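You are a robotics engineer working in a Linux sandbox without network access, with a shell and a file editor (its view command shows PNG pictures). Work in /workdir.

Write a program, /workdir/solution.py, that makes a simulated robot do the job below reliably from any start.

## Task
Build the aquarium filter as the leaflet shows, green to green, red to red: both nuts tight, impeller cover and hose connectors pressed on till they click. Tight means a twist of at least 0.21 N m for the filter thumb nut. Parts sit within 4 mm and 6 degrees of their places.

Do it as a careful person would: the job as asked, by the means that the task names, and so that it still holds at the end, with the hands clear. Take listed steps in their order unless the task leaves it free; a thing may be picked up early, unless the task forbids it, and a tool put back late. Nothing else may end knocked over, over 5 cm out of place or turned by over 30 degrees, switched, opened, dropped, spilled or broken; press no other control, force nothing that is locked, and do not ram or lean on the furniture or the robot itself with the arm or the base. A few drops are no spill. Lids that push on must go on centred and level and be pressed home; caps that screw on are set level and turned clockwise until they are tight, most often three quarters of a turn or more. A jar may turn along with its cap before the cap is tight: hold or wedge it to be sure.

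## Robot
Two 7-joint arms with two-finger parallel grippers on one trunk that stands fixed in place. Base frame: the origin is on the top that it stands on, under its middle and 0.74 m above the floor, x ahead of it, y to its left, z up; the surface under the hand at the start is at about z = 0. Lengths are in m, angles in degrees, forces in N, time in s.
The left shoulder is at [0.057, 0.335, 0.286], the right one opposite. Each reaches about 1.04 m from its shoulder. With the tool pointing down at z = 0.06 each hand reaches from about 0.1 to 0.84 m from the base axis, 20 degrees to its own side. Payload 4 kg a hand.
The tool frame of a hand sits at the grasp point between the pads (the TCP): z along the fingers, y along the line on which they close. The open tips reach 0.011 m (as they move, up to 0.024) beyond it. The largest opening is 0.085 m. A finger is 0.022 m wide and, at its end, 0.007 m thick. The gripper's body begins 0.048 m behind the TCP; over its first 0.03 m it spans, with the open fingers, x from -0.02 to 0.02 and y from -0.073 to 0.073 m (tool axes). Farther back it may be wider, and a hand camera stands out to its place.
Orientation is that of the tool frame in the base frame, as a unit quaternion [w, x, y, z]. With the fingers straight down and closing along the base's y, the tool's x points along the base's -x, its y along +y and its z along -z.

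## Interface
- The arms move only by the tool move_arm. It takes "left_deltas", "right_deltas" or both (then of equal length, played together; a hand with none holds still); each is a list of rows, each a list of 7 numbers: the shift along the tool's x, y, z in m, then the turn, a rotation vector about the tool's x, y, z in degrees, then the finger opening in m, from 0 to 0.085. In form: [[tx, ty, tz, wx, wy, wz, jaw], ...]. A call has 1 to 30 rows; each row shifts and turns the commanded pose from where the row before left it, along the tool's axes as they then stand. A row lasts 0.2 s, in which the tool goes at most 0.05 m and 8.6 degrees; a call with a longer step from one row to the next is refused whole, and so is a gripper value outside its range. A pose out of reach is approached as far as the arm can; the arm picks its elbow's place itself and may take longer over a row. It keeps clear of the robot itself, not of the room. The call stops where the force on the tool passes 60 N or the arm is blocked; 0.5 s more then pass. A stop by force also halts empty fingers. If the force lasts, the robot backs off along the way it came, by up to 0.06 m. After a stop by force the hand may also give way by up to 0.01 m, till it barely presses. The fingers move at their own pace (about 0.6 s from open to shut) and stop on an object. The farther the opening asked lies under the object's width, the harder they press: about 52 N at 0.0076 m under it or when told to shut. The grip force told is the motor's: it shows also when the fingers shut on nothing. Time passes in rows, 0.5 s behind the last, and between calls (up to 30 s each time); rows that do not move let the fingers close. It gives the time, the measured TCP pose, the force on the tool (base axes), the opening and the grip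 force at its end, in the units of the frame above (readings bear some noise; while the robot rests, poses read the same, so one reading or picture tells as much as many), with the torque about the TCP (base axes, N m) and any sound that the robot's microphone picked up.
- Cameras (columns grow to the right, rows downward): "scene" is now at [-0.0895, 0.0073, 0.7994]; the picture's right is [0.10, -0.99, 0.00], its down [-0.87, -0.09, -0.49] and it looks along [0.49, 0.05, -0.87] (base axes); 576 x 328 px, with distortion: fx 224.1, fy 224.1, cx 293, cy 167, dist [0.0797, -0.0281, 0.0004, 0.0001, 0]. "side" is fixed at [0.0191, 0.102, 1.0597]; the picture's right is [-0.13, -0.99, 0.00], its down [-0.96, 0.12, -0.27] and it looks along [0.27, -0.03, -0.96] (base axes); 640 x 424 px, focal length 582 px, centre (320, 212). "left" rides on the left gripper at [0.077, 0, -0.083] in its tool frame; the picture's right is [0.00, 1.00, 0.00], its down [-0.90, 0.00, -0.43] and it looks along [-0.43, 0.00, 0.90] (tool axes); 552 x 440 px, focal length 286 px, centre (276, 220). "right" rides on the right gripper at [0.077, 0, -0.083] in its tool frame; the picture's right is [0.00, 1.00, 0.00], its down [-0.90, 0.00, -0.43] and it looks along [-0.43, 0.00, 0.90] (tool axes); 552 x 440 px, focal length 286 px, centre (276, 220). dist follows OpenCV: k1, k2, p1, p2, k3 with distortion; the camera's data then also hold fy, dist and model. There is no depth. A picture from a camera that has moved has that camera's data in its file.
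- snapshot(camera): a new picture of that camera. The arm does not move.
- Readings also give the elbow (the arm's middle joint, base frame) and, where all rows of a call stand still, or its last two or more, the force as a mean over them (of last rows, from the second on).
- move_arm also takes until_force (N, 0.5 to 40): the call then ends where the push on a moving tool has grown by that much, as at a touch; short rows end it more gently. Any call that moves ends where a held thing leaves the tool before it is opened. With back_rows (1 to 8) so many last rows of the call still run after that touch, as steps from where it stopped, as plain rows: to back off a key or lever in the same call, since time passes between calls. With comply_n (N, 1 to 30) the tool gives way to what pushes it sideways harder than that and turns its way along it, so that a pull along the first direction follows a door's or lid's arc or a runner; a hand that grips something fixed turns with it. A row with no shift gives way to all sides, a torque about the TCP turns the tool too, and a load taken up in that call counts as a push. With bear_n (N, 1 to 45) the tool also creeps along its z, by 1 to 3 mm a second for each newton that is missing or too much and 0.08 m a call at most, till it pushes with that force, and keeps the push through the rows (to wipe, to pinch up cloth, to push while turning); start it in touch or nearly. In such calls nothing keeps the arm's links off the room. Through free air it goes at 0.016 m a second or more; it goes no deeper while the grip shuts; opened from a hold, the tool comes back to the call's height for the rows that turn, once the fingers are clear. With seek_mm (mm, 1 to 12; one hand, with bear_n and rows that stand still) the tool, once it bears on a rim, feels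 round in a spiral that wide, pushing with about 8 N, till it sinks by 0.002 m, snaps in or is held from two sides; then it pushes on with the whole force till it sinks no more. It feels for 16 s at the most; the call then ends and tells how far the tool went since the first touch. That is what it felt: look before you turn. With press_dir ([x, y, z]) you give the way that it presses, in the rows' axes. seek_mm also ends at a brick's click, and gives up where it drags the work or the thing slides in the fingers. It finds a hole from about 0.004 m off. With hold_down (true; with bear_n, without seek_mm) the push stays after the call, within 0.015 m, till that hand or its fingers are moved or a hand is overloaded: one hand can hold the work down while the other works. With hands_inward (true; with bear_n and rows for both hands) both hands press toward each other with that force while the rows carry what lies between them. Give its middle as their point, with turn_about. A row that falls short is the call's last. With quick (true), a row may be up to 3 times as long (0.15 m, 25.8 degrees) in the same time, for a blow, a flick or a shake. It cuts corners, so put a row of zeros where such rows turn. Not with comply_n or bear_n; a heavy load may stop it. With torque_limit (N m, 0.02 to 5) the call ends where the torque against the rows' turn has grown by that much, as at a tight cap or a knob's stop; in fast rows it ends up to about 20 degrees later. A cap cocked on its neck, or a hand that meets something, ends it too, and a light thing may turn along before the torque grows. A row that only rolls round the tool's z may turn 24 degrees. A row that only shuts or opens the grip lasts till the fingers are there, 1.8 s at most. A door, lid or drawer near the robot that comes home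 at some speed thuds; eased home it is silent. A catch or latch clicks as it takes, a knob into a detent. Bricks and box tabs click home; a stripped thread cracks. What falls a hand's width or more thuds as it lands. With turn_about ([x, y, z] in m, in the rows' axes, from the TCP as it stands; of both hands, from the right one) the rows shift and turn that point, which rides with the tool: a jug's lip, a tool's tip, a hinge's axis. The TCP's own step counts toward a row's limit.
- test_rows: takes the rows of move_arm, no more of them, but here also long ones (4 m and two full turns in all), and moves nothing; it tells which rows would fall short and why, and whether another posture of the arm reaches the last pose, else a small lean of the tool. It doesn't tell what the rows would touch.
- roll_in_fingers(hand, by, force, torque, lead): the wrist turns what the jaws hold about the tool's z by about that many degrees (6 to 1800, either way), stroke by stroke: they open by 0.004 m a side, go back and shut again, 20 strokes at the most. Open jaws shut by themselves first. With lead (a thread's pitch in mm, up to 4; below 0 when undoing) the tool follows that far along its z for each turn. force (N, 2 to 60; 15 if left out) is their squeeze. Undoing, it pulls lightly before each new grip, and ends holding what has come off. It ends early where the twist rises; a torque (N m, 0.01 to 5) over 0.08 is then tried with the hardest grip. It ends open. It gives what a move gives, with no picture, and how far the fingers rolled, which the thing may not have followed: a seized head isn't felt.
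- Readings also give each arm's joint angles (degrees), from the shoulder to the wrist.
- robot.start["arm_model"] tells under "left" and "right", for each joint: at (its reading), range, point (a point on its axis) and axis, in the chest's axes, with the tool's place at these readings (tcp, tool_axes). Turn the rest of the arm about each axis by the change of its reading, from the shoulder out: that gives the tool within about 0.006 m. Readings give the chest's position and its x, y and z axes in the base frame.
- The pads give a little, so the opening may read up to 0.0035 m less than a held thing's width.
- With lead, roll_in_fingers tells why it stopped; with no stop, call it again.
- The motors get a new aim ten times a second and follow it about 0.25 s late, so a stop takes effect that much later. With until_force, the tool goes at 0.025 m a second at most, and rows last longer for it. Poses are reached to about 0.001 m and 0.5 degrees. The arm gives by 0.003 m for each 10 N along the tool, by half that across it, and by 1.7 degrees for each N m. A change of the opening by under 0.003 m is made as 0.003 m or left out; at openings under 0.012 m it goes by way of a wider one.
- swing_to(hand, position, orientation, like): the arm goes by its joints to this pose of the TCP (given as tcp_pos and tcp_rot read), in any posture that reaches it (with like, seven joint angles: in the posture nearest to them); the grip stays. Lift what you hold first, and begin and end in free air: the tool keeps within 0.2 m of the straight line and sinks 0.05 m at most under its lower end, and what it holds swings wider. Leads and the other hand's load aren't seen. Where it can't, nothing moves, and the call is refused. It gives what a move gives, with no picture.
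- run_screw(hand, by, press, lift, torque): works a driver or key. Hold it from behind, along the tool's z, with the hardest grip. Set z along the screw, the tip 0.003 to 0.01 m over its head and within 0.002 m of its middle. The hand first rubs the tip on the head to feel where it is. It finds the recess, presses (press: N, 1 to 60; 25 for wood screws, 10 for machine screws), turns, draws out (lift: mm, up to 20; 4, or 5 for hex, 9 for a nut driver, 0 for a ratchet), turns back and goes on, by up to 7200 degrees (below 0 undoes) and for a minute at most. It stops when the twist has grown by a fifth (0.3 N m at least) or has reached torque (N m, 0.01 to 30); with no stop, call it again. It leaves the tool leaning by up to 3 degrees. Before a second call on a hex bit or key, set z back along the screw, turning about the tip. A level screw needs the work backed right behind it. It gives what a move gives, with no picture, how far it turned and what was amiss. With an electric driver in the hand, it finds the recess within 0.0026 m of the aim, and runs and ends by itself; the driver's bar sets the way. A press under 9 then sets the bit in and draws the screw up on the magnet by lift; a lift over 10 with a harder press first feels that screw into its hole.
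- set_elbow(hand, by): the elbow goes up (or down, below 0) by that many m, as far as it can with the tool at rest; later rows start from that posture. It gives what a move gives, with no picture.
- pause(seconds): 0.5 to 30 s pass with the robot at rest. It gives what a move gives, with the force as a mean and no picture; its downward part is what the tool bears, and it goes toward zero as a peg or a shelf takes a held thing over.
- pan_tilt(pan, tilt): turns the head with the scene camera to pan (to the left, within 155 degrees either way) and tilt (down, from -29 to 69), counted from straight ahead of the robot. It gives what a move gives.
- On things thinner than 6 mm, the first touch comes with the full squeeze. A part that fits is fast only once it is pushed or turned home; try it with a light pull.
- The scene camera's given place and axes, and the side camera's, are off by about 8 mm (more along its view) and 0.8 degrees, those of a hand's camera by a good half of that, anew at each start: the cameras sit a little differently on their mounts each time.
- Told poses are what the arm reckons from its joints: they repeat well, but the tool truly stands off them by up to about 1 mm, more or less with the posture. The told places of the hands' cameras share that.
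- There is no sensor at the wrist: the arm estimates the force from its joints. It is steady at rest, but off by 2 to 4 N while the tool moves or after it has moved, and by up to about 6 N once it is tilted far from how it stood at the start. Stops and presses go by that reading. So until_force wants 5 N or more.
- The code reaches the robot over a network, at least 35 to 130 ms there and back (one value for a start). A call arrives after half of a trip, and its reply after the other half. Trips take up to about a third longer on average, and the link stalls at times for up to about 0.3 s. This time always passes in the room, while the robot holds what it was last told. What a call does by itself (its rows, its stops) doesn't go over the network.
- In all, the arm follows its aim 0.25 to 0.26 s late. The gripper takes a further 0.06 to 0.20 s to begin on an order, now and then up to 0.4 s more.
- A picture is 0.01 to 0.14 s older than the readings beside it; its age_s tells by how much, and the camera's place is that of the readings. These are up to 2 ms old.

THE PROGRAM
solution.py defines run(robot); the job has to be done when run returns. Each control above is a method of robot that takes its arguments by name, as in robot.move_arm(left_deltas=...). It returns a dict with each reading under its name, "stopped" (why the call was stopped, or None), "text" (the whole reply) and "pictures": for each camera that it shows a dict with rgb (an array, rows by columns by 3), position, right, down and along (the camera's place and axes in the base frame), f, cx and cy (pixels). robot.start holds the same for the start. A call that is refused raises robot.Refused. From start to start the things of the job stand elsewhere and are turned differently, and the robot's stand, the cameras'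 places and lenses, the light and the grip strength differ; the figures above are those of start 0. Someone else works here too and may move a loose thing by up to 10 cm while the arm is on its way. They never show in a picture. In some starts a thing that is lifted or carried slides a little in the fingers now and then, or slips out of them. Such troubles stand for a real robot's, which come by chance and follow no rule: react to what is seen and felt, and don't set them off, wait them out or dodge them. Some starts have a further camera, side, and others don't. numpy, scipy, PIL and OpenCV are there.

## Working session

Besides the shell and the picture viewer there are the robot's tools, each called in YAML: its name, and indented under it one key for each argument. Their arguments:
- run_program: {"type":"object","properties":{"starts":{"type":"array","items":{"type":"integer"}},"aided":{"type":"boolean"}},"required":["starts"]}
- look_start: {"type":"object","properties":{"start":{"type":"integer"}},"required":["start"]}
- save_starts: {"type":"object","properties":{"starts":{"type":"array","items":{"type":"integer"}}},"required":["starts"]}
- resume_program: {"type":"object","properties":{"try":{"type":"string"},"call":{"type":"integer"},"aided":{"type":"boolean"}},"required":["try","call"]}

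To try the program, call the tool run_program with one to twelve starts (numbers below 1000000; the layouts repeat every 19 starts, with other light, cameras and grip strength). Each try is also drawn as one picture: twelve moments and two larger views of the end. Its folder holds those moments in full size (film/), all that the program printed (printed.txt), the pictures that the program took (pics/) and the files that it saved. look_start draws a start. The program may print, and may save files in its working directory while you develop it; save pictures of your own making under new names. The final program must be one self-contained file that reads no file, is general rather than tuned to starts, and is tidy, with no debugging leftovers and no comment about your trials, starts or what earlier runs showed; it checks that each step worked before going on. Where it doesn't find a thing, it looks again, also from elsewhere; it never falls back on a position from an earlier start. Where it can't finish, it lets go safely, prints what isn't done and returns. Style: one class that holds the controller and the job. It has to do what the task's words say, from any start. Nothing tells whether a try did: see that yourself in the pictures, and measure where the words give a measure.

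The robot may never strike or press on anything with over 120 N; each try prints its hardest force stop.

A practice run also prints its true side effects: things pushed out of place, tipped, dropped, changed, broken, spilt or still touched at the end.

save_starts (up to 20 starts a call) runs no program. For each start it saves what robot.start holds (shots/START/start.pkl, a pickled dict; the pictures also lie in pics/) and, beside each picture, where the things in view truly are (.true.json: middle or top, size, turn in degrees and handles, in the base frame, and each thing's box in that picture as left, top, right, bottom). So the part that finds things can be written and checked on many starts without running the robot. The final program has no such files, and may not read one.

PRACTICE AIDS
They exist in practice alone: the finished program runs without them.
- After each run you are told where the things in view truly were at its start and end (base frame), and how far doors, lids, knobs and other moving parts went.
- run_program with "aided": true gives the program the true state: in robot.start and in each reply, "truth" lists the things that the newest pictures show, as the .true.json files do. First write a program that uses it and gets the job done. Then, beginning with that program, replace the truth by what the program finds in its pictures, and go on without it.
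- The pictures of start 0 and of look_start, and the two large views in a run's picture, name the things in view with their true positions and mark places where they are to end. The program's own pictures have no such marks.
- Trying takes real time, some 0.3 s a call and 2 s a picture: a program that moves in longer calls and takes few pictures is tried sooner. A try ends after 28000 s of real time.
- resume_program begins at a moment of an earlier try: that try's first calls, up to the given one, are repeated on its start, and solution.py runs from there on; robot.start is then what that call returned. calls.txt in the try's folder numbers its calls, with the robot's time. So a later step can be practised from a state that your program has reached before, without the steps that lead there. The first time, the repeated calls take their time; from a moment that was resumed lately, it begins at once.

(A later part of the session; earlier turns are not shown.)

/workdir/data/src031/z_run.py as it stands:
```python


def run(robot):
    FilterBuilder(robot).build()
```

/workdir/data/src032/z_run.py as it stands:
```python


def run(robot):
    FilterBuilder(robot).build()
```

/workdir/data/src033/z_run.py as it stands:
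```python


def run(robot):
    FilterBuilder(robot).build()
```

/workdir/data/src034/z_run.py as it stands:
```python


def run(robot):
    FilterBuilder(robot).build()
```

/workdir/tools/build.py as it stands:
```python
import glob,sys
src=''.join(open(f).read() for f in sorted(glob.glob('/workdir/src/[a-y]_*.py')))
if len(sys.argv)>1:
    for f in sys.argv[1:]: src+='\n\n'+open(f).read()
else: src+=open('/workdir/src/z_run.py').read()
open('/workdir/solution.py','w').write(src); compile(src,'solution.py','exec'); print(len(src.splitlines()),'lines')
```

run_program:
  starts: [171,172,176,199]
  aided: true

```text
start 171: the program ran to its end; ended at 2330 s after 879 calls; force stops 0; side effects: none; picture: runs/035_start171/film.png
truly, at the start (base frame, m): filter case middle [0.309, 0.07, 0.06], turned -89.0 degrees; filter impeller middle [0.166, 0.185, 0.022], turned 175.0 degrees; filter grid middle [0.282, 0.359, 0.05], turned -102.0 degrees; filter grid middle [0.273, 0.315, 0.05], turned -102.0 degrees; black filter foam middle [0.45, 0.264, 0.045], turned -62.0 degrees; blue filter foam middle [0.441, 0.169, 0.045], turned -152.0 degrees; carbon cartridge middle [0.456, 0.374, 0.045], turned 159.0 degrees; filter lid middle [0.44, -0.038, 0.028], turned 100.0 degrees; impeller cover middle [0.247, -0.113, 0.017], turned -145.0 degrees; filter thumb nut middle [0.228, -0.203, 0.009], turned 85.0 degrees; filter thumb nut middle [0.262, -0.269, 0.009], turned -164.0 degrees; green hose connector middle [0.367, -0.205, 0.011], turned -158.0 degrees; red hose connector middle [0.211, -0.326, 0.011], turned -21.0 degrees; aquarium filter leaflet middle [0.623, 0.018, 0.133], turned -91.0 degrees; drip stand middle [0.272, 0.311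, 0.013], turned -102.0 degrees; fountain crown middle [0.385, 0.468, 0.01], turned -90.0 degrees
truly, at the end (base frame, m): filter case middle [0.294, 0.072, 0.06], turned -86.0 degrees; filter impeller middle [0.298, 0.002, 0.054], turned -26.0 degrees; filter grid middle [0.291, 0.124, 0.051], turned -86.0 degrees; filter grid middle [0.293, 0.071, 0.051], turned -86.0 degrees; black filter foam middle [0.289, 0.151, 0.051], turned -86.0 degrees; blue filter foam middle [0.29, 0.1, 0.051], turned 94.0 degrees; carbon cartridge middle [0.295, 0.048, 0.051], turned 94.0 degrees; filter lid middle [0.293, 0.072, 0.098], turned -86.0 degrees; impeller cover middle [0.298, 0.002, 0.077], turned 55.0 degrees; filter thumb nut middle [0.301, -0.038, 0.114], turned 127.0 degrees; filter thumb nut middle [0.287, 0.182, 0.114], turned -118.0 degrees; green hose connector middle [0.289, 0.13, 0.13], turned -34.0 degrees; red hose connector middle [0.297, 0.014, 0.13], turned -26.0 degrees; drip stand middle [0.272, 0.311, 0.013], turned -102.0 degrees; aquarium filter leaflet middle [0.623, 0.018, 0.133], turned -91.0 degrees
4 setbacks

start 172: the program ran to its end; ended at 1881 s after 788 calls; force stops 0; side effects: none; picture: runs/035_start172/film.png
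truly, at the start (base frame, m): filter case middle [0.291, 0.065, 0.06], turned -89.0 degrees; filter impeller middle [0.207, -0.013, 0.022], turned 136.0 degrees; filter grid middle [0.263, 0.361, 0.05], turned -81.0 degrees; filter grid middle [0.27, 0.317, 0.05], turned -81.0 degrees; black filter foam middle [0.406, 0.393, 0.045], turned 120.0 degrees; blue filter foam middle [0.398, 0.157, 0.045], turned 81.0 degrees; carbon cartridge middle [0.11, 0.106, 0.045], turned 48.0 degrees; filter lid middle [0.429, -0.032, 0.028], turned -95.0 degrees; impeller cover middle [0.322, -0.132, 0.017], turned 176.0 degrees; filter thumb nut middle [0.115, -0.02, 0.009], turned 50.0 degrees; filter thumb nut middle [0.387, -0.227, 0.009], turned 167.0 degrees; green hose connector middle [0.053, -0.151, 0.011], turned -51.0 degrees; red hose connector middle [0.112, -0.081, 0.011], turned -179.0 degrees; aquarium filter leaflet middle [0.633, 0.017, 0.133], turned -87.0 degrees; fountain crown middle [0.385, 0.468, 0.01], turned -90.0 degrees; drip stand middle [0.271, 0.312, 0.013], turned -81.0 degrees
truly, at the end (base frame, m): filter case middle [0.29, 0.065, 0.06], turned -90.0 degrees; filter impeller middle [0.291, -0.006, 0.054], turned 30.0 degrees; filter grid middle [0.291, 0.117, 0.051], turned -90.0 degrees; filter grid middle [0.291, 0.064, 0.051], turned -90.0 degrees; black filter foam middle [0.29, 0.143, 0.051], turned 90.0 degrees; blue filter foam middle [0.291, 0.091, 0.051], turned 91.0 degrees; carbon cartridge middle [0.29, 0.041, 0.051], turned 91.0 degrees; filter lid middle [0.291, 0.065, 0.098], turned -89.0 degrees; impeller cover middle [0.291, -0.005, 0.077], turned 125.0 degrees; filter thumb nut middle [0.289, 0.175, 0.114], turned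 126.0 degrees; filter thumb nut middle [0.291, -0.045, 0.114], turned 126.0 degrees; green hose connector middle [0.291, 0.123, 0.13], turned 17.0 degrees; red hose connector middle [0.292, 0.007, 0.13], turned -171.0 degrees; drip stand middle [0.271, 0.312, 0.013], turned -81.0 degrees; aquarium filter leaflet middle [0.633, 0.017, 0.133], turned -87.0 degrees
3 setbacks

start 176: the program ran to its end; ended at 2416 s after 977 calls; force stops 0; side effects: none; picture: runs/035_start176/film.png
truly, at the start (base frame, m): filter case middle [0.192, -0.03, 0.06], turned -82.0 degrees; filter impeller middle [0.021, 0.163, 0.022], turned -97.0 degrees; filter grid middle [0.219, 0.234, 0.05], turned -106.0 degrees; filter grid middle [0.206, 0.191, 0.05], turned -106.0 degrees; black filter foam middle [0.397, 0.201, 0.045], turned 109.0 degrees; blue filter foam middle [0.298, 0.34, 0.045], turned 121.0 degrees; carbon cartridge middle [0.321, 0.033, 0.045], turned -97.0 degrees; filter lid middle [0.352, -0.132, 0.028], turned -89.0 degrees; impeller cover middle [0.073, -0.12, 0.017], turned 110.0 degrees; filter thumb nut middle [0.175, -0.225, 0.009], turned 77.0 degrees; filter thumb nut middle [0.286, -0.303, 0.009], turned -136.0 degrees; green hose connector middle [0.064, -0.232, 0.011], turned -13.0 degrees; red hose connector middle [0.223, -0.317, 0.011], turned 170.0 degrees; aquarium filter leaflet middle [0.533, -0.06, 0.133], turned -88.0 degrees; mailer leaflet middle [0.761, -0.07, 0.133], turned 90.0 degrees
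truly, at the end (base frame, m): filter case middle [0.192, -0.03, 0.06], turned -83.0 degrees; filter impeller middle [0.201, -0.1, 0.054], turned -142.0 degrees; filter grid middle [0.185, 0.022, 0.051], turned -82.0 degrees; filter grid middle [0.192, -0.03, 0.051], turned -82.0 degrees; black filter foam middle [0.183, 0.047, 0.051], turned 98.0 degrees; blue filter foam middle [0.19, -0.004, 0.051], turned 98.0 degrees; carbon cartridge middle [0.194, -0.054, 0.051], turned -82.0 degrees; filter lid middle [0.192, -0.03, 0.098], turned -83.0 degrees; impeller cover middle [0.201, -0.099, 0.077], turned 62.0 degrees; filter thumb nut middle [0.177, 0.079, 0.114], turned 129.0 degrees; filter thumb nut middle [0.206, -0.139, 0.114], turned -142.0 degrees; green hose connector middle [0.185, 0.028, 0.131], turned -70.0 degrees; red hose connector middle [0.2, -0.087, 0.13], turned 17.0 degrees; drip stand middle [0.205, 0.187, 0.013], turned -106.0 degrees; aquarium filter leaflet middle [0.533, -0.06, 0.133], turned -88.0 degrees
5 setbacks

start 199: the program ran to its end; ended at 2027 s after 818 calls; force stops 0; side effects: none; picture: runs/035_start199/film.png
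truly, at the start (base frame, m): filter case middle [0.299, -0.12, 0.06], turned -80.0 degrees; filter impeller middle [0.254, 0.103, 0.022], turned 56.0 degrees; filter grid middle [0.209, 0.263, 0.05], turned -70.0 degrees; filter grid middle [0.225, 0.221, 0.05], turned -70.0 degrees; black filter foam middle [0.535, 0.236, 0.045], turned -95.0 degrees; blue filter foam middle [0.37, 0.19, 0.045], turned 131.0 degrees; carbon cartridge middle [0.446, 0.037, 0.045], turned -48.0 degrees; filter lid middle [0.446, -0.154, 0.028], turned -89.0 degrees; impeller cover middle [0.113, 0.016, 0.017], turned 139.0 degrees; filter thumb nut middle [0.161, -0.129, 0.009], turned 171.0 degrees; filter thumb nut middle [0.344, -0.297, 0.009], turned 164.0 degrees; green hose connector middle [0.268, -0.325, 0.011], turned -79.0 degrees; red hose connector middle [0.27, -0.425, 0.011], turned 97.0 degrees; aquarium filter leaflet middle [0.627, -0.113, 0.133], turned -85.0 degrees
truly, at the end (base frame, m): filter case middle [0.299, -0.12, 0.06], turned -79.0 degrees; filter impeller middle [0.313, -0.189, 0.054], turned -79.0 degrees; filter grid middle [0.3, -0.121, 0.051], turned 101.0 degrees; filter grid middle [0.29, -0.07, 0.051], turned -79.0 degrees; black filter foam middle [0.287, -0.044, 0.051], turned 102.0 degrees; blue filter foam middle [0.294, -0.096, 0.051], turned 100.0 degrees; carbon cartridge middle [0.304, -0.145, 0.051], turned -79.0 degrees; filter lid middle [0.3, -0.121, 0.098], turned -79.0 degrees; impeller cover middle [0.313, -0.19, 0.077], turned -142.0 degrees; filter thumb nut middle [0.32, -0.228, 0.114], turned -118.0 degrees; filter thumb nut middle [0.279, -0.012, 0.114], turned -111.0 degrees; green hose connector middle [0.289,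 -0.064, 0.13], turned 11.0 degrees; red hose connector middle [0.311, -0.178, 0.13], turned 127.0 degrees; aquarium filter leaflet middle [0.627, -0.113, 0.133], turned -85.0 degrees; drip stand middle [0.226, 0.217, 0.013], turned -70.0 degrees; fountain motor base middle [0.32, 0.72, 0.051], turned -90.0 degrees
3 setbacks
```

```bash
cd /workdir; for d in runs/035*; do echo "## $d"; grep -E "^(SETBACK|DROP|Traceback|confirm (blue|black)|pick (imp|cov|bl)|FINAL)" $d/log.txt | cut -c1-400; done
```

```text
## runs/035_start171
pick impeller right lean 0 fits cost 2.1 cpu 38
DROP impeller #76 -> [320.0, 139.0, 171.0]
SETBACK #78 the held thing left the tool
pick impeller right lean 0 fits cost 11.5 cpu 58
pick cover left lean 0 fits cost 1.7 cpu 62
DROP cover #164 -> [324.0, 146.0, 186.0]
SETBACK #166 the held thing left the tool
pick cover left lean 15 rough cost 6.4 cpu 226
SETBACK #212 the cover does not come up
pick cover left lean 30 rough cost 6.8 cpu 412
pick cover left lean 0 fits cost 1.0 cpu 426
pick blue foam left lean 0 fits cost 2.4 cpu 439
DROP offset blue foam -3.5
confirm blue foam  off [-2.9 -0.1 -0.2] leeway 0.0035 tilt 2.5 ERR -0.8 -0.5 -0.5 tilt 3/0
pick blue foam right lean 0 fits cost 6.3 cpu 443
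confirm blue foam  off [-1.5 -1.3  0.6] leeway 0.0035 tilt 1.7 ERR -0.1 -0.8 0.4 tilt 2/0
pick black foam left lean 0 fits cost 1.7 cpu 445
DROP offset black foam 2.9
confirm black foam  off [ 2.1  0.1 -0.3] leeway 0.0035 tilt 1.6 ERR -1.7 1.3 -0.7 tilt 2/0
pick black foam right lean 0 fits cost 6.1 cpu 450
confirm black foam  off [-0.3 -0.4  0.4] leeway 0.0035 tilt 2.0 ERR -0.2 -1.1 -0.0 tilt 2/0
SETBACK #589 the lid is not where it was
FINAL impel(70.1 -0.9 54.0 t0) cover(70.1 -0.9 77.0 t0) grid(0.9 -1.1 51.0 t0) grid(-52.1 0.6 51.0 t0) carbo(24.0 -0.7 51.0 t0) blue (-28.2 -2.0 51.0 t0) black(-79.2 0.5 51.0 t0) lid(-0.1 -1.0 98.0 t0) nut(110.2 -0.7 114.0 t0) nut(-110.2 0.7 114.0 t0) red c(58.1 -1.1 130.0 t1) green(-58.2 -0.9 130.0 t0)
## runs/035_start172
pick impeller left lean 0 fits cost 2.3 cpu 39
DROP impeller #75 -> [285.0, 55.0, 149.0]
SETBACK #77 the held thing left the tool
pick impeller left lean 0 fits cost 10.9 cpu 59
pick cover left lean 0 fits cost 1.2 cpu 63
DROP cover #161 -> [304.0, 58.0, 154.0]
SETBACK #163 the held thing left the tool
pick cover left lean 0 fits cost 5.2 cpu 111
pick blue foam right lean 0 fits cost 1.8 cpu 126
DROP offset blue foam -2.9
confirm blue foam  off [-0.6  0.5  0.9] leeway 0.0035 tilt 1.3 ERR 0.1 -0.3 0.6 tilt 1/0
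pick black foam left lean 15 fits cost 2.6 cpu 130
DROP offset black foam 3.9
confirm black foam  off [ 2.6  0.1 -0.4] leeway 0.0035 tilt 1.7 ERR 0.9 0.7 -0.8 tilt 2/0
pick black foam right lean 0 fits cost 6.1 cpu 135
confirm black foam  off [-0.6  0.3  1.1] leeway 0.0035 tilt 2.0 ERR 0.5 -0.6 0.6 tilt 2/0
SETBACK #508 the nut is not where it was
FINAL impel(71.0 1.0 54.0 t0) cover(70.0 1.0 77.0 t0) grid(1.0 1.0 51.0 t0) grid(-52.0 1.0 51.0 t0) carbo(24.0 0.0 51.0 t0) blue (-26.0 1.0 51.0 t0) black(-78.0 0.0 51.0 t0) lid(0.0 1.0 98.0 t0) nut(110.0 1.0 114.0 t0) nut(-110.0 -1.0 114.0 t0) red c(58.0 2.0 130.0 t0) green(-58.0 1.0 130.0 t0)
## runs/035_start176
pick impeller right lean 0 fits cost 2.4 cpu 38
DROP impeller #76 -> [194.0, -47.0, 170.0]
SETBACK #78 the held thing left the tool
pick impeller right lean 15 rough cost 16.1 cpu 165
SETBACK #123 the fingers missed the impeller
pick impeller right lean 15 rough cost 5.1 cpu 299
SETBACK #170 the fingers missed the impeller
pick impeller right lean 75 w14 cost 20.7 cpu 326
pick impeller left lean 45 w28 cost 1.8 cpu 327
pick impeller right lean 0 fits cost 2.9 cpu 328
pick cover left lean 0 fits cost 1.7 cpu 332
DROP cover #359 -> [178.0, 21.0, 154.0]
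SETBACK #361 the held thing left the tool
pick cover left lean 0 fits cost 11.5 cpu 366
pick blue foam left lean 15 fits cost 3.5 cpu 379
DROP offset blue foam -3.2
confirm blue foam  off [-0.1  1.1  0.3] leeway 0.0035 tilt 0.3 ERR 0.1 -0.4 0.0 tilt 0/0
pick black foam right lean 0 fits cost 2.1 cpu 383
DROP offset black foam 3.2
confirm black foam  off [ 3.6 -0.   1.1] leeway 0.0035 tilt 2.8 ERR 0.3 0.3 0.5 tilt 3/0
SETBACK #608 the black foam is not home
pick black foam right lean 0 fits cost 5.4 cpu 388
confirm black foam  off [0.2 1.2 0.6] leeway 0.0035 tilt 0.5 ERR -0.1 0.1 0.3 tilt 1/0
FINAL impel(70.6 0.4 54.0 t0) cover(69.6 0.5 77.0 t0) grid(0.0 0.0 51.0 t0) grid(-52.5 -0.6 51.0 t0) carbo(24.1 -0.9 51.0 t0) blue (-26.0 1.2 51.0 t0) black(-77.5 0.5 51.0 t0) lid(0.0 0.0 98.0 t0) nut(109.9 0.6 114.0 t0) nut(-110.0 -1.6 114.0 t0) red c(57.6 1.0 130.0 t1) green(-58.4 0.1 131.0 t0)
## runs/035_start199
pick impeller left lean 0 fits cost 2.9 cpu 38
DROP impeller #75 -> [297.0, -122.0, 149.0]
SETBACK #77 the held thing left the tool
pick impeller left lean 0 fits cost 3.7 cpu 58
pick cover right lean 35 w44 cost 1.8 cpu 62
pick cover right lean 0 fits cost 1.2 cpu 63
DROP cover #185 -> [305.0, -120.0, 141.0]
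SETBACK #187 the held thing left the tool
pick cover left lean 0 fits cost 3.7 cpu 113
pick blue foam left lean 0 fits cost 1.6 cpu 127
DROP offset blue foam -3.1
confirm blue foam  off [ 0.1 -0.6  1.3] leeway 0.0035 tilt 0.9 ERR 0.0 -0.3 1.0 tilt 1/0
pick black foam left lean 0 fits cost 1.2 cpu 130
SETBACK #432 the black foam does not come up
pick black foam left lean 0 fits cost 1.3 cpu 140
DROP offset black foam 3.0
confirm black foam  off [0.3 1.3 0.4] leeway 0.0035 tilt 0.5 ERR 0.1 0.0 0.1 tilt 0/0
FINAL impel(70.4 0.6 54.0 t0) cover(71.4 0.4 77.0 t0) grid(1.2 0.8 51.0 t0) grid(-50.8 0.7 51.0 t0) carbo(25.5 0.1 51.0 t0) blue (-24.5 -0.3 51.0 t0) black(-76.9 2.7 51.0 t0) lid(1.2 0.8 98.0 t0) nut(110.0 0.0 114.0 t0) nut(-109.8 1.0 114.0 t0) red c(59.2 0.7 130.0 t0) green(-56.9 0.9 130.0 t1)
```

```bash
cd /workdir && python3 tools/build.py && cp -r src data/src036 && python3 - <<'E'
import re,ast
s=open('solution.py').read()
t=ast.parse(s)
names=[n.name for n in ast.walk(t) if isinstance(n,(ast.FunctionDef,ast.ClassDef))]+[x.id for n in t.body if isinstance(n,ast.Assign) for tg in n.targets for x in ast.walk(tg) if isinstance(x,ast.Name)]
print([n for n in names if len(re.findall(r'\b'+n+r'\b',s))<2], max(map(len,s.split('\n'))))
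E
sed -n 1,40p solution.py
```

```text
2126 lines
['__init__'] 128
"""Builds the aquarium filter in the leaflet's order.

The hand cameras find the parts by colour and outline. Each part is taken by sight, measured in the fingers, lined up
over its seat and put in by touch; its click, its twist or a last look tells that it is home.
"""
import functools
import itertools
import math
from types import SimpleNamespace as Record

import cv2
import numpy as np
from scipy import ndimage
from scipy.linalg import block_diag
from scipy.spatial.distance import cdist
from scipy.spatial.transform import Rotation

MM = 0.001
X, Y, Z = np.eye(3)


# ---------------------------------------------------------------- poses

def turn(axis, degrees):
    """Pose that turns about an axis through the origin."""
    return pose(rotation=cv2.Rodrigues(np.asarray(axis, float) * math.radians(degrees))[0])


def pose(x=0.0, y=0.0, z=0.0, rotation=None):
    result = np.eye(4)
    result[:3, 3] = x, y, z
    if rotation is not None:
        result[:3, :3] = rotation
    return result


def inverse(frame):
    return pose(*(-frame[:3, 3] @ frame[:3, :3]), frame[:3, :3].T)
```

run_program:
  starts: [1019,1020,1021,1022,1023,1024,1025,1026,1027,1028,1029,1030]

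```text
start 1019: the program ran to its end; ended at 1529 s after 710 calls; force stops 0; side effects: none; picture: runs/036_start1019/film.png
truly, at the start (base frame, m): filter case middle [0.209, 0.022, 0.06], turned 22.0 degrees; filter impeller middle [0.497, 0.188, 0.022], turned 75.0 degrees; filter grid middle [0.298, 0.338, 0.05], turned -115.0 degrees; filter grid middle [0.279, 0.298, 0.05], turned -115.0 degrees; black filter foam middle [0.473, 0.322, 0.045], turned 118.0 degrees; blue filter foam middle [0.444, 0.012, 0.045], turned 1.0 degrees; carbon cartridge middle [0.377, 0.155, 0.045], turned 94.0 degrees; filter lid middle [0.453, -0.236, 0.028], turned -97.0 degrees; impeller cover middle [0.245, -0.169, 0.017], turned 76.0 degrees; filter thumb nut middle [0.324, -0.258, 0.009], turned -107.0 degrees; filter thumb nut middle [0.332, -0.367, 0.009], turned 17.0 degrees; green hose connector middle [0.244, -0.3, 0.011], turned 51.0 degrees; red hose connector middle [0.147, -0.127, 0.011], turned -153.0 degrees; aquarium filter leaflet middle [0.635, 0.043, 0.133], turned -92.0 degrees; drip stand middle [0.277, 0.294, 0.013], turned -115.0 degrees; fountain crown middle [0.385, 0.468, 0.01], turned -90.0 degrees
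truly, at the end (base frame, m): filter case middle [0.208, 0.022, 0.06], turned 22.0 degrees; filter impeller middle [0.274, 0.048, 0.054], turned -99.0 degrees; filter grid middle [0.209, 0.023, 0.051], turned 22.0 degrees; filter grid middle [0.16, 0.003, 0.051], turned 22.0 degrees; black filter foam middle [0.137, -0.008, 0.051], turned 21.0 degrees; blue filter foam middle [0.184, 0.012, 0.051], turned -158.0 degrees; carbon cartridge middle [0.231, 0.032, 0.051], turned 22.0 degrees; filter lid middle [0.209, 0.021, 0.098], turned 22.0 degrees; impeller cover middle [0.274, 0.048, 0.077], turned 127.0 degrees; filter thumb nut middle [0.106, -0.018, 0.114], turned 133.0 degrees; filter thumb nut middle [0.311, 0.063, 0.115], turned 118.0 degrees; green hose connector middle [0.155, 0.0, 0.13], turned 51.0 degrees; red hose connector middle [0.263, 0.043, 0.13], turned 22.0 degrees; drip stand middle [0.277, 0.294, 0.013], turned -115.0 degrees

start 1020: the program ran to its end; ended at 1670 s after 710 calls; force stops 0; side effects: none; picture: runs/036_start1020/film.png
truly, at the start (base frame, m): filter case middle [0.286, -0.25, 0.06], turned -90.0 degrees; filter impeller middle [0.467, -0.103, 0.022], turned -131.0 degrees; filter grid middle [0.287, 0.025, 0.05], turned -95.0 degrees; filter grid middle [0.283, -0.02, 0.05], turned -95.0 degrees; black filter foam middle [0.406, -0.006, 0.045], turned -121.0 degrees; blue filter foam middle [0.139, 0.068, 0.045], turned 48.0 degrees; carbon cartridge middle [0.383, -0.13, 0.045], turned -154.0 degrees; filter lid middle [0.429, -0.356, 0.028], turned -81.0 degrees; filter thumb nut middle [0.16, -0.577, 0.009], turned 98.0 degrees; filter thumb nut middle [0.346, -0.661, 0.009], turned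 82.0 degrees; green hose connector middle [0.177, -0.321, 0.011], turned -31.0 degrees; red hose connector middle [0.15, -0.252, 0.011], turned 120.0 degrees; aquarium filter leaflet middle [0.625, -0.241, 0.133], turned -95.0 degrees; drip stand middle [0.282, -0.024, 0.013], turned -95.0 degrees; fountain crown middle [0.385, 0.168, 0.01], turned -90.0 degrees
truly, at the end (base frame, m): filter case middle [0.298, -0.251, 0.06], turned -78.0 degrees; filter impeller middle [0.312, -0.321, 0.054], turned -78.0 degrees; filter grid middle [0.286, -0.201, 0.051], turned -78.0 degrees; filter grid middle [0.298, -0.253, 0.051], turned -78.0 degrees; black filter foam middle [0.281, -0.175, 0.051], turned -78.0 degrees; blue filter foam middle [0.291, -0.225, 0.051], turned 102.0 degrees; carbon cartridge middle [0.302, -0.276, 0.051], turned 102.0 degrees; filter lid middle [0.297, -0.251, 0.098], turned -78.0 degrees; filter thumb nut middle [0.275, -0.144, 0.114], turned 128.0 degrees; filter thumb nut middle [0.321, -0.359, 0.114], turned 101.0 degrees; green hose connector middle [0.286, -0.195, 0.13], turned -111.0 degrees; red hose connector middle [0.309, -0.308, 0.13], turned -86.0 degrees; drip stand middle [0.282, -0.024, 0.013], turned -95.0 degrees; aquarium filter leaflet middle [0.625, -0.241, 0.133], turned -95.0 degrees

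start 1021: the program ran to its end; ended at 1382 s after 597 calls; force stops 0; side effects: none; picture: runs/036_start1021/film.png
truly, at the start (base frame, m): filter case middle [0.277, -0.032, 0.06], turned -90.0 degrees; filter impeller middle [0.143, -0.049, 0.022], turned 108.0 degrees; filter grid middle [0.342, 0.255, 0.05], turned -67.0 degrees; filter grid middle [0.36, 0.214, 0.05], turned -67.0 degrees; black filter foam middle [0.483, 0.093, 0.045], turned 89.0 degrees; blue filter foam middle [0.147, 0.155, 0.045], turned 8.0 degrees; carbon cartridge middle [0.397, 0.019, 0.045], turned -15.0 degrees; filter lid middle [0.407, -0.185, 0.028], turned -97.0 degrees; impeller cover middle [0.16, -0.277, 0.017], turned 173.0 degrees; filter thumb nut middle [0.29, -0.244, 0.009], turned -95.0 degrees; filter thumb nut middle [0.423, -0.352, 0.009], turned 76.0 degrees; green hose connector middle [0.263, -0.315, 0.011], turned -7.0 degrees; red hose connector middle [0.193, 0.027, 0.011], turned 76.0 degrees; drip stand middle [0.362, 0.209, 0.013], turned -67.0 degrees; aquarium filter leaflet middle [0.631, -0.04, 0.133], turned -90.0 degrees; fountain crown middle [0.385, 0.368, 0.01], turned -90.0 degrees
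truly, at the end (base frame, m): filter case middle [0.278, -0.031, 0.06], turned -90.0 degrees; filter impeller middle [0.277, -0.102, 0.054], turned 90.0 degrees; filter grid middle [0.278, -0.032, 0.051], turned 89.0 degrees; filter grid middle [0.278, 0.021, 0.051], turned -90.0 degrees; black filter foam middle [0.279, 0.047, 0.051], turned 90.0 degrees; blue filter foam middle [0.278, -0.007, 0.051], turned 90.0 degrees; carbon cartridge middle [0.278, -0.054, 0.051], turned 90.0 degrees; filter lid middle [0.277, -0.032, 0.098], turned -90.0 degrees; impeller cover middle [0.277, -0.101, 0.077], turned -97.0 degrees; filter thumb nut middle [0.278, 0.079, 0.114], turned -51.0 degrees; filter thumb nut middle [0.277, -0.141, 0.115], turned 59.0 degrees; green hose connector middle [0.278, 0.026, 0.13], turned -32.0 degrees; red hose connector middle [0.277, -0.09, 0.13], turned -69.0 degrees; drip stand middle [0.362, 0.21, 0.013], turned -67.0 degrees; aquarium filter leaflet middle [0.631, -0.04, 0.133], turned -90.0 degrees

start 1022: the program ran to its end; ended at 1552 s after 642 calls; force stops 0; side effects: none; picture: runs/036_start1022/film.png
truly, at the start (base frame, m): filter case middle [0.249, -0.022, 0.06], turned -96.0 degrees; filter impeller middle [0.192, 0.27, 0.022], turned -84.0 degrees; filter grid middle [0.308, 0.29, 0.05], turned -109.0 degrees; filter grid middle [0.294, 0.247, 0.05], turned -109.0 degrees; black filter foam middle [0.415, 0.231, 0.045], turned -35.0 degrees; blue filter foam middle [0.423, 0.123, 0.045], turned 146.0 degrees; carbon cartridge middle [0.132, -0.089, 0.045], turned -116.0 degrees; filter lid middle [0.398, -0.064, 0.028], turned -103.0 degrees; impeller cover middle [0.118, 0.133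, 0.017], turned 0.0 degrees; filter thumb nut middle [0.382, -0.351, 0.009], turned 123.0 degrees; filter thumb nut middle [0.273, -0.251, 0.009], turned 164.0 degrees; green hose connector middle [0.104, -0.228, 0.011], turned 36.0 degrees; red hose connector middle [0.444, -0.236, 0.011], turned 54.0 degrees; aquarium filter leaflet middle [0.585, 0.057, 0.133], turned -89.0 degrees; drip stand middle [0.292, 0.243, 0.013], turned -109.0 degrees; mailer leaflet middle [0.811, -0.02, 0.133], turned 90.0 degrees
truly, at the end (base frame, m): filter case middle [0.249, -0.021, 0.06], turned -96.0 degrees; filter impeller middle [0.241, -0.091, 0.054], turned 23.0 degrees; filter grid middle [0.249, -0.022, 0.051], turned 84.0 degrees; filter grid middle [0.256, 0.031, 0.051], turned -96.0 degrees; black filter foam middle [0.258, 0.058, 0.051], turned -96.0 degrees; blue filter foam middle [0.251, 0.005, 0.051], turned -97.0 degrees; carbon cartridge middle [0.246, -0.046, 0.051], turned -96.0 degrees; filter lid middle [0.25, -0.02, 0.098], turned -97.0 degrees; impeller cover middle [0.241, -0.091, 0.077], turned -36.0 degrees; filter thumb nut middle [0.237, -0.131, 0.115], turned 101.0 degrees; filter thumb nut middle [0.261, 0.088, 0.114], turned -161.0 degrees; green hose connector middle [0.257, 0.037, 0.13], turned -36.0 degrees; red hose connector middle [0.243, -0.078, 0.13], turned -165.0 degrees; drip stand middle [0.293, 0.244, 0.013], turned -109.0 degrees; aquarium filter leaflet middle [0.585, 0.057, 0.133], turned -89.0 degrees

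start 1023: the program ran to its end; ended at 2962 s after 1161 calls; force stops 0; side effects: none; picture: runs/036_start1023/film.png
truly, at the start (base frame, m): filter case middle [0.226, -0.065, 0.06], turned -73.0 degrees; filter impeller middle [0.373, -0.013, 0.022], turned 45.0 degrees; filter grid middle [0.283, 0.254, 0.05], turned -89.0 degrees; filter grid middle [0.283, 0.209, 0.05], turned -89.0 degrees; black filter foam middle [0.431, 0.21, 0.045], turned -169.0 degrees; blue filter foam middle [0.086, 0.156, 0.045], turned 28.0 degrees; carbon cartridge middle [0.449, 0.067, 0.045], turned -112.0 degrees; filter lid middle [0.252, -0.41, 0.028], turned -180.0 degrees; impeller cover middle [0.27, -0.307, 0.017], turned -119.0 degrees; filter thumb nut middle [0.397, -0.232, 0.009], turned -128.0 degrees; filter thumb nut middle [0.205, -0.272, 0.009], turned 145.0 degrees; green hose connector middle [0.466, -0.064, 0.011], turned -31.0 degrees; red hose connector middle [0.463, -0.267, 0.011], turned -131.0 degrees; aquarium filter leaflet middle [0.635, -0.097, 0.133], turned -89.0 degrees; drip stand middle [0.283, 0.204, 0.013], turned -89.0 degrees
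truly, at the end (base frame, m): filter case middle [0.227, -0.063, 0.06], turned -73.0 degrees; filter impeller middle [0.247, -0.131, 0.054], turned 47.0 degrees; filter grid middle [0.227, -0.065, 0.051], turned -73.0 degrees; filter grid middle [0.212, -0.013, 0.051], turned -72.0 degrees; black filter foam middle [0.206, 0.011, 0.051], turned 108.0 degrees; blue filter foam middle [0.219, -0.04, 0.051], turned 107.0 degrees; carbon cartridge middle [0.234, -0.087, 0.051], turned -73.0 degrees; filter lid middle [0.228, -0.063, 0.098], turned -73.0 degrees; impeller cover middle [0.247, -0.131, 0.077], turned -139.0 degrees; filter thumb nut middle [0.259, -0.169, 0.114], turned -78.0 degrees; filter thumb nut middle [0.195, 0.042, 0.114], turned 106.0 degrees; green hose connector middle [0.466, -0.064, 0.011], turned -31.0 degrees; red hose connector middle [0.425, -0.308, 0.024], turned -77.0 degrees
Stopped: the red connector is not to be found. Not fitted: red connector, green connector.

start 1024: the program ran to its end; ended at 1391 s after 583 calls; force stops 0; side effects: none; picture: runs/036_start1024/film.png
truly, at the start (base frame, m): filter case middle [0.242, 0.049, 0.06], turned -4.0 degrees; filter impeller middle [0.361, 0.139, 0.022], turned -48.0 degrees; filter grid middle [0.202, 0.273, 0.05], turned -91.0 degrees; filter grid middle [0.202, 0.228, 0.05], turned -91.0 degrees; black filter foam middle [0.442, 0.214, 0.045], turned 115.0 degrees; blue filter foam middle [0.271, -0.098, 0.045], turned -90.0 degrees; carbon cartridge middle [0.191, -0.183, 0.045], turned -103.0 degrees; filter lid middle [0.46, -0.192, 0.028], turned -89.0 degrees; impeller cover middle [0.167, -0.251, 0.017], turned -15.0 degrees; filter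 thumb nut middle [0.27, -0.275, 0.009], turned 14.0 degrees; filter thumb nut middle [0.266, -0.352, 0.009], turned -159.0 degrees; green hose connector middle [0.177, -0.043, 0.011], turned -41.0 degrees; red hose connector middle [0.304, -0.198, 0.011], turned 175.0 degrees; aquarium filter leaflet middle [0.629, 0.009, 0.133], turned -92.0 degrees; mailer leaflet middle [0.861, -0.12, 0.133], turned 90.0 degrees
truly, at the end (base frame, m): filter case middle [0.241, 0.05, 0.06], turned -4.0 degrees; filter impeller middle [0.312, 0.045, 0.054], turned -125.0 degrees; filter grid middle [0.19, 0.053, 0.051], turned 176.0 degrees; filter grid middle [0.243, 0.05, 0.051], turned 176.0 degrees; black filter foam middle [0.163, 0.055, 0.051], turned 176.0 degrees; blue filter foam middle [0.217, 0.051, 0.051], turned -4.0 degrees; carbon cartridge middle [0.266, 0.048, 0.051], turned -4.0 degrees; filter lid middle [0.241, 0.049, 0.098], turned -4.0 degrees; impeller cover middle [0.311, 0.045, 0.077], turned -106.0 degrees; filter thumb nut middle [0.131, 0.058, 0.114], turned -34.0 degrees; filter thumb nut middle [0.351, 0.043, 0.114], turned -60.0 degrees; green hose connector middle [0.183, 0.053, 0.13], turned -33.0 degrees; red hose connector middle [0.299, 0.045, 0.13], turned 48.0 degrees; drip stand middle [0.202, 0.223, 0.013], turned -91.0 degrees

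start 1025: the program ran to its end; ended at 1596 s after 649 calls; force stops 0; side effects: none; picture: runs/036_start1025/film.png
truly, at the start (base frame, m): filter case middle [0.28, -0.03, 0.06], turned -82.0 degrees; filter impeller middle [0.39, 0.129, 0.022], turned 165.0 degrees; filter grid middle [0.152, 0.242, 0.05], turned -64.0 degrees; filter grid middle [0.171, 0.201, 0.05], turned -64.0 degrees; black filter foam middle [0.473, 0.241, 0.045], turned -34.0 degrees; blue filter foam middle [0.401, -0.037, 0.045], turned 108.0 degrees; carbon cartridge middle [0.139, -0.019, 0.045], turned -48.0 degrees; filter lid middle [0.445, -0.226, 0.028], turned 90.0 degrees; impeller cover middle [0.256, -0.304, 0.017], turned -62.0 degrees; filter thumb nut middle [0.321, -0.279, 0.009], turned -3.0 degrees; filter thumb nut middle [0.181, -0.205, 0.009], turned -133.0 degrees; green hose connector middle [0.273, -0.21, 0.011], turned -97.0 degrees; red hose connector middle [0.232, -0.417, 0.011], turned -99.0 degrees; aquarium filter leaflet middle [0.636, -0.027, 0.133], turned -90.0 degrees
truly, at the end (base frame, m): filter case middle [0.281, -0.028, 0.06], turned -83.0 degrees; filter impeller middle [0.29, -0.098, 0.054], turned 97.0 degrees; filter grid middle [0.281, -0.029, 0.051], turned 97.0 degrees; filter grid middle [0.275, 0.024, 0.051], turned 97.0 degrees; black filter foam middle [0.27, 0.048, 0.051], turned -84.0 degrees; blue filter foam middle [0.278, -0.002, 0.051], turned 97.0 degrees; carbon cartridge middle [0.284, -0.053, 0.051], turned -83.0 degrees; filter lid middle [0.28, -0.029, 0.098], turned -83.0 degrees; impeller cover middle [0.29, -0.098, 0.077], turned -55.0 degrees; filter thumb nut middle [0.268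, 0.081, 0.114], turned -92.0 degrees; filter thumb nut middle [0.295, -0.138, 0.114], turned -55.0 degrees; green hose connector middle [0.273, 0.029, 0.13], turned -44.0 degrees; red hose connector middle [0.288, -0.086, 0.13], turned 128.0 degrees; drip stand middle [0.173, 0.197, 0.013], turned -65.0 degrees; aquarium filter leaflet middle [0.636, -0.027, 0.133], turned -90.0 degrees

start 1026: the program ran to its end; ended at 1889 s after 804 calls; force stops 0; side effects: none; picture: runs/036_start1026/film.png
truly, at the start (base frame, m): filter case middle [0.309, 0.07, 0.06], turned -89.0 degrees; filter impeller middle [0.166, 0.185, 0.022], turned 175.0 degrees; filter grid middle [0.282, 0.359, 0.05], turned -102.0 degrees; filter grid middle [0.273, 0.315, 0.05], turned -102.0 degrees; black filter foam middle [0.45, 0.264, 0.045], turned -62.0 degrees; blue filter foam middle [0.441, 0.169, 0.045], turned -152.0 degrees; carbon cartridge middle [0.456, 0.374, 0.045], turned 159.0 degrees; filter lid middle [0.44, -0.038, 0.028], turned 100.0 degrees; impeller cover middle [0.247, -0.113, 0.017], turned -145.0 degrees; filter thumb nut middle [0.228, -0.203, 0.009], turned 85.0 degrees; filter thumb nut middle [0.262, -0.269, 0.009], turned -164.0 degrees; green hose connector middle [0.367, -0.205, 0.011], turned -158.0 degrees; red hose connector middle [0.211, -0.326, 0.011], turned -21.0 degrees; aquarium filter leaflet middle [0.623, 0.018, 0.133], turned -91.0 degrees; fountain crown middle [0.385, 0.468, 0.01], turned -90.0 degrees; small fountain tier middle [0.405, 0.56, 0.017], turned -90.0 degrees
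truly, at the end (base frame, m): filter case middle [0.309, 0.072, 0.06], turned -89.0 degrees; filter impeller middle [0.31, 0.002, 0.054], turned -149.0 degrees; filter grid middle [0.309, 0.125, 0.051], turned 91.0 degrees; filter grid middle [0.31, 0.071, 0.051], turned -89.0 degrees; black filter foam middle [0.309, 0.151, 0.051], turned -90.0 degrees; blue filter foam middle [0.311, 0.1, 0.051], turned 90.0 degrees; carbon cartridge middle [0.31, 0.048, 0.051], turned 91.0 degrees; filter lid middle [0.31, 0.072, 0.098], turned -89.0 degrees; impeller cover middle [0.31, 0.002, 0.077], turned -143.0 degrees; filter thumb nut middle [0.311, -0.038, 0.115], turned 129.0 degrees; filter thumb nut middle [0.308, 0.182, 0.114], turned -123.0 degrees; green hose connector middle [0.31, 0.13, 0.131], turned -37.0 degrees; red hose connector middle [0.311, 0.014, 0.13], turned -30.0 degrees; drip stand middle [0.272, 0.315, 0.013], turned -120.0 degrees; aquarium filter leaflet middle [0.623, 0.018, 0.133], turned -91.0 degrees; fountain crown middle [0.385, 0.468, 0.01], turned -90.0 degrees

start 1027: the program ran to its end; ended at 1673 s after 673 calls; force stops 0; side effects: none; picture: runs/036_start1027/film.png
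truly, at the start (base frame, m): filter case middle [0.291, 0.065, 0.06], turned -89.0 degrees; filter impeller middle [0.207, -0.013, 0.022], turned 136.0 degrees; filter grid middle [0.263, 0.361, 0.05], turned -81.0 degrees; filter grid middle [0.27, 0.317, 0.05], turned -81.0 degrees; black filter foam middle [0.405, 0.393, 0.045], turned 120.0 degrees; blue filter foam middle [0.398, 0.157, 0.045], turned 81.0 degrees; carbon cartridge middle [0.11, 0.106, 0.045], turned 49.0 degrees; filter lid middle [0.429, -0.031, 0.028], turned -95.0 degrees; impeller cover middle [0.322, -0.132, 0.017], turned 176.0 degrees; filter thumb nut middle [0.115, -0.019, 0.009], turned 50.0 degrees; filter thumb nut middle [0.387, -0.227, 0.009], turned 167.0 degrees; green hose connector middle [0.053, -0.151, 0.011], turned -51.0 degrees; red hose connector middle [0.112, -0.081, 0.011], turned -179.0 degrees; fountain crown middle [0.385, 0.468, 0.01], turned -90.0 degrees; small fountain tier middle [0.405, 0.56, 0.017], turned -90.0 degrees; aquarium filter leaflet middle [0.633, 0.017, 0.133], turned -87.0 degrees
truly, at the end (base frame, m): filter case middle [0.291, 0.065, 0.06], turned -89.0 degrees; filter impeller middle [0.292, -0.005, 0.054], turned 31.0 degrees; filter grid middle [0.291, 0.117, 0.051], turned -90.0 degrees; filter grid middle [0.292, 0.064, 0.051], turned 91.0 degrees; black filter foam middle [0.29, 0.144, 0.051], turned 90.0 degrees; blue filter foam middle [0.293, 0.089, 0.051], turned 91.0 degrees; carbon cartridge middle [0.292, 0.042, 0.051], turned 91.0 degrees; filter lid middle [0.292, 0.065, 0.098], turned -90.0 degrees; impeller cover middle [0.292, -0.005, 0.077], turned 178.0 degrees; filter thumb nut middle [0.292, -0.045, 0.114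], turned 64.0 degrees; filter thumb nut middle [0.29, 0.175, 0.114], turned 126.0 degrees; green hose connector middle [0.291, 0.123, 0.13], turned 14.0 degrees; red hose connector middle [0.292, 0.007, 0.13], turned 169.0 degrees; drip stand middle [0.271, 0.311, 0.013], turned -82.0 degrees; aquarium filter leaflet middle [0.633, 0.017, 0.133], turned -87.0 degrees

start 1028: the program ran to its end; ended at 1756 s after 800 calls; force stops 0; side effects: none; picture: runs/036_start1028/film.png
truly, at the start (base frame, m): filter case middle [0.059, -0.687, 0.06], turned 64.0 degrees; filter impeller middle [0.227, -0.084, 0.022], turned 83.0 degrees; filter grid middle [0.112, -0.142, 0.05], turned -78.0 degrees; filter grid middle [0.122, -0.186, 0.05], turned -78.0 degrees; black filter foam middle [0.329, -0.08, 0.045], turned -89.0 degrees; blue filter foam middle [0.505, -0.119, 0.045], turned 104.0 degrees; carbon cartridge middle [0.37, -0.295, 0.045], turned 76.0 degrees; filter lid middle [0.397, -0.518, 0.028], turned -94.0 degrees; impeller cover middle [0.176, -0.503, 0.017], turned 56.0 degrees; filter thumb nut middle [0.307, -0.602, 0.009], turned 50.0 degrees; filter thumb nut middle [0.247, -0.677, 0.009], turned -49.0 degrees; green hose connector middle [0.186, -0.413, 0.011], turned 161.0 degrees; red hose connector middle [0.433, -0.691, 0.011], turned -32.0 degrees; aquarium filter leaflet middle [0.575, -0.4, 0.133], turned -91.0 degrees; fountain crown middle [0.335, 0.018, 0.01], turned -90.0 degrees; small fountain tier middle [0.355, 0.11, 0.017], turned -90.0 degrees
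truly, at the end (base frame, m): filter case middle [0.059, -0.687, 0.06], turned 63.0 degrees; filter impeller middle [0.092, -0.624, 0.054], turned -57.0 degrees; filter grid middle [0.035, -0.734, 0.051], turned 63.0 degrees; filter grid middle [0.059, -0.686, 0.051], turned 63.0 degrees; black filter foam middle [0.023, -0.756, 0.051], turned 63.0 degrees; blue filter foam middle [0.049, -0.709, 0.051], turned -117.0 degrees; carbon cartridge middle [0.071, -0.667, 0.051], turned -117.0 degrees; filter lid middle [0.06, -0.686, 0.098], turned 63.0 degrees; impeller cover middle [0.091, -0.624, 0.077], turned -93.0 degrees; filter thumb nut middle [0.009, -0.785, 0.114], turned 56.0 degrees; filter thumb nut middle [0.109, -0.589, 0.114], turned -34.0 degrees; green hose connector middle [0.033, -0.738, 0.13], turned 11.0 degrees; red hose connector middle [0.086, -0.635, 0.13], turned 154.0 degrees

start 1029: the program ran to its end; ended at 1559 s after 615 calls; force stops 0; side effects: none; picture: runs/036_start1029/film.png
truly, at the start (base frame, m): filter case middle [0.221, 0.061, 0.06], turned -26.0 degrees; filter impeller middle [0.485, 0.313, 0.022], turned 89.0 degrees; filter grid middle [0.221, 0.334, 0.05], turned -84.0 degrees; filter grid middle [0.226, 0.289, 0.05], turned -84.0 degrees; black filter foam middle [0.38, 0.303, 0.045], turned -95.0 degrees; blue filter foam middle [0.358, 0.196, 0.045], turned -100.0 degrees; carbon cartridge middle [0.477, 0.144, 0.045], turned 28.0 degrees; filter lid middle [0.453, -0.074, 0.028], turned -84.0 degrees; impeller cover middle [0.19, -0.099, 0.017], turned 43.0 degrees; filter thumb nut middle [0.267, -0.111, 0.009], turned 93.0 degrees; filter thumb nut middle [0.318, -0.092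, 0.009], turned -2.0 degrees; green hose connector middle [0.157, -0.223, 0.011], turned 59.0 degrees; red hose connector middle [0.355, -0.318, 0.011], turned -43.0 degrees; aquarium filter leaflet middle [0.641, 0.057, 0.133], turned -91.0 degrees; drip stand middle [0.227, 0.285, 0.013], turned -84.0 degrees; fountain crown middle [0.385, 0.468, 0.01], turned -90.0 degrees
truly, at the end (base frame, m): filter case middle [0.22, 0.061, 0.06], turned -26.0 degrees; filter impeller middle [0.284, 0.029, 0.054], turned 33.0 degrees; filter grid middle [0.221, 0.062, 0.051], turned -26.0 degrees; filter grid middle [0.174, 0.084, 0.051], turned -26.0 degrees; black filter foam middle [0.151, 0.096, 0.051], turned -26.0 degrees; blue filter foam middle [0.198, 0.073, 0.051], turned -26.0 degrees; carbon cartridge middle [0.242, 0.05, 0.051], turned 154.0 degrees; filter lid middle [0.22, 0.062, 0.098], turned -26.0 degrees; impeller cover middle [0.283, 0.03, 0.077], turned 49.0 degrees; filter thumb nut middle [0.319, 0.012, 0.115], turned 25.0 degrees; filter thumb nut middle [0.122, 0.11, 0.114], turned 107.0 degrees; green hose connector middle [0.168, 0.088, 0.13], turned -55.0 degrees; red hose connector middle [0.272, 0.037, 0.13], turned 2.0 degrees; drip stand middle [0.227, 0.284, 0.013], turned -84.0 degrees

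start 1030: the program ran to its end; ended at 1653 s after 708 calls; force stops 0; side effects: none; picture: runs/036_start1030/film.png
truly, at the start (base frame, m): filter case middle [0.272, -0.102, 0.06], turned -91.0 degrees; filter impeller middle [0.298, 0.055, 0.012], turned 10.0 degrees; filter grid middle [0.247, 0.185, 0.05], turned -55.0 degrees; filter grid middle [0.273, 0.148, 0.05], turned -55.0 degrees; black filter foam middle [0.408, 0.116, 0.045], turned -159.0 degrees; blue filter foam middle [0.488, 0.031, 0.045], turned -165.0 degrees; carbon cartridge middle [0.396, 0.006, 0.045], turned 74.0 degrees; filter lid middle [0.444, -0.189, 0.028], turned -90.0 degrees; impeller cover middle [0.117, -0.234, 0.017], turned 139.0 degrees; filter thumb nut middle [0.337, -0.395, 0.009], turned -172.0 degrees; filter thumb nut middle [0.221, -0.336, 0.009], turned -156.0 degrees; green hose connector middle [0.423, -0.411, 0.012], turned -35.0 degrees; red hose connector middle [0.275, -0.464, 0.011], turned -24.0 degrees; aquarium filter leaflet middle [0.639, -0.115, 0.133], turned -91.0 degrees
truly, at the end (base frame, m): filter case middle [0.271, -0.103, 0.06], turned -91.0 degrees; filter impeller middle [0.27, -0.172, 0.054], turned 149.0 degrees; filter grid middle [0.272, -0.104, 0.051], turned -91.0 degrees; filter grid middle [0.272, -0.05, 0.051], turned -91.0 degrees; black filter foam middle [0.272, -0.024, 0.051], turned 89.0 degrees; blue filter foam middle [0.273, -0.076, 0.051], turned -91.0 degrees; carbon cartridge middle [0.272, -0.126, 0.051], turned 89.0 degrees; filter lid middle [0.273, -0.103, 0.098], turned -91.0 degrees; impeller cover middle [0.27, -0.173, 0.077], turned -100.0 degrees; filter thumb nut middle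 [0.27, -0.212, 0.114], turned 160.0 degrees; filter thumb nut middle [0.273, 0.007, 0.114], turned -117.0 degrees; green hose connector middle [0.273, -0.045, 0.13], turned -22.0 degrees; red hose connector middle [0.272, -0.161, 0.13], turned 90.0 degrees; drip stand middle [0.276, 0.144, 0.013], turned -55.0 degrees; aquarium filter leaflet middle [0.639, -0.115, 0.133], turned -91.0 degrees; fountain motor base middle [0.32, 0.67, 0.051], turned -90.0 degrees
```

```bash
cd /workdir; cat tools/pics.py; ls runs/036_start1023; ls runs/036_start1023/pics | wc -l; ls runs/036_start1023/pics | grep png | sed -n '60,140p' | tr '\n' ' '; grep -n "roll_in" runs/036_start1023/calls.txt | tail -2 | cut -c1-200
```

```text
import sys,glob,cv2,numpy as np
run,cols,scale=sys.argv[1],int(sys.argv[2]),float(sys.argv[3])
ims=[]
for n in sys.argv[4:]:
    f=glob.glob(f'/workdir/runs/{run}/pics/{int(n):03d}_*.png')[0]
    im=cv2.resize(cv2.imread(f),None,fx=scale,fy=scale,interpolation=cv2.INTER_AREA); cv2.putText(im,n,(4,16),0,0.6,(0,0,255),2); ims.append(im)
while len(ims)%cols: ims.append(0*ims[0])
cv2.imwrite('/workdir/view/a.png',np.vstack([np.hstack(ims[i:i+cols]) for i in range(0,len(ims),cols)]))
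calls.txt
film
film.png
pics
printed.txt
solution.py
592
1107_right.png 1110_right.png 1113_right.png 1117_left.png 1120_left.png 1123_left.png 1126_left.png 1129_left.png 1132_left.png 1135_left.png 1138_left.png 1141_left.png 1148_left.png 114_left.png 1151_left.png 1154_left.png 1157_left.png 1160_left.png 1164_right.png 1168_right.png 1171_right.png 1174_right.png 1177_right.png 1180_right.png 1183_right.png 1186_right.png 1189_right.png 118_left.png 1192_right.png 1195_right.png 1199_right.png 1203_left.png 1206_left.png 1209_left.png 1212_left.png 1215_left.png 1218_left.png 1221_left.png 1224_left.png 1227_left.png 124_left.png 130_left.png 133_left.png 155_right.png 158_right.png 164_right.png 170_right.png 173_right.png 183_right.png 188_right.png 192_right.png 198_right.png 203_right.png 206_right.png 216_right.png 223_left.png 226_left.png 233_left.png 238_left.png 241_left.png 251_left.png 258_right.png 261_right.png 268_right.png 273_right.png 277_right.png 286_right.png 293_left.png 296_left.png 302_left.png 308_left.png 311_left.png 314_left.png 323_left.png 329_left.png 332_left.png 338_left.png 400_left.png 404_left.png 415_left.png 420_left.png 419:419 1000.7 s roll_in_fingers
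421:421 1052.0 s roll_in_fingers
```

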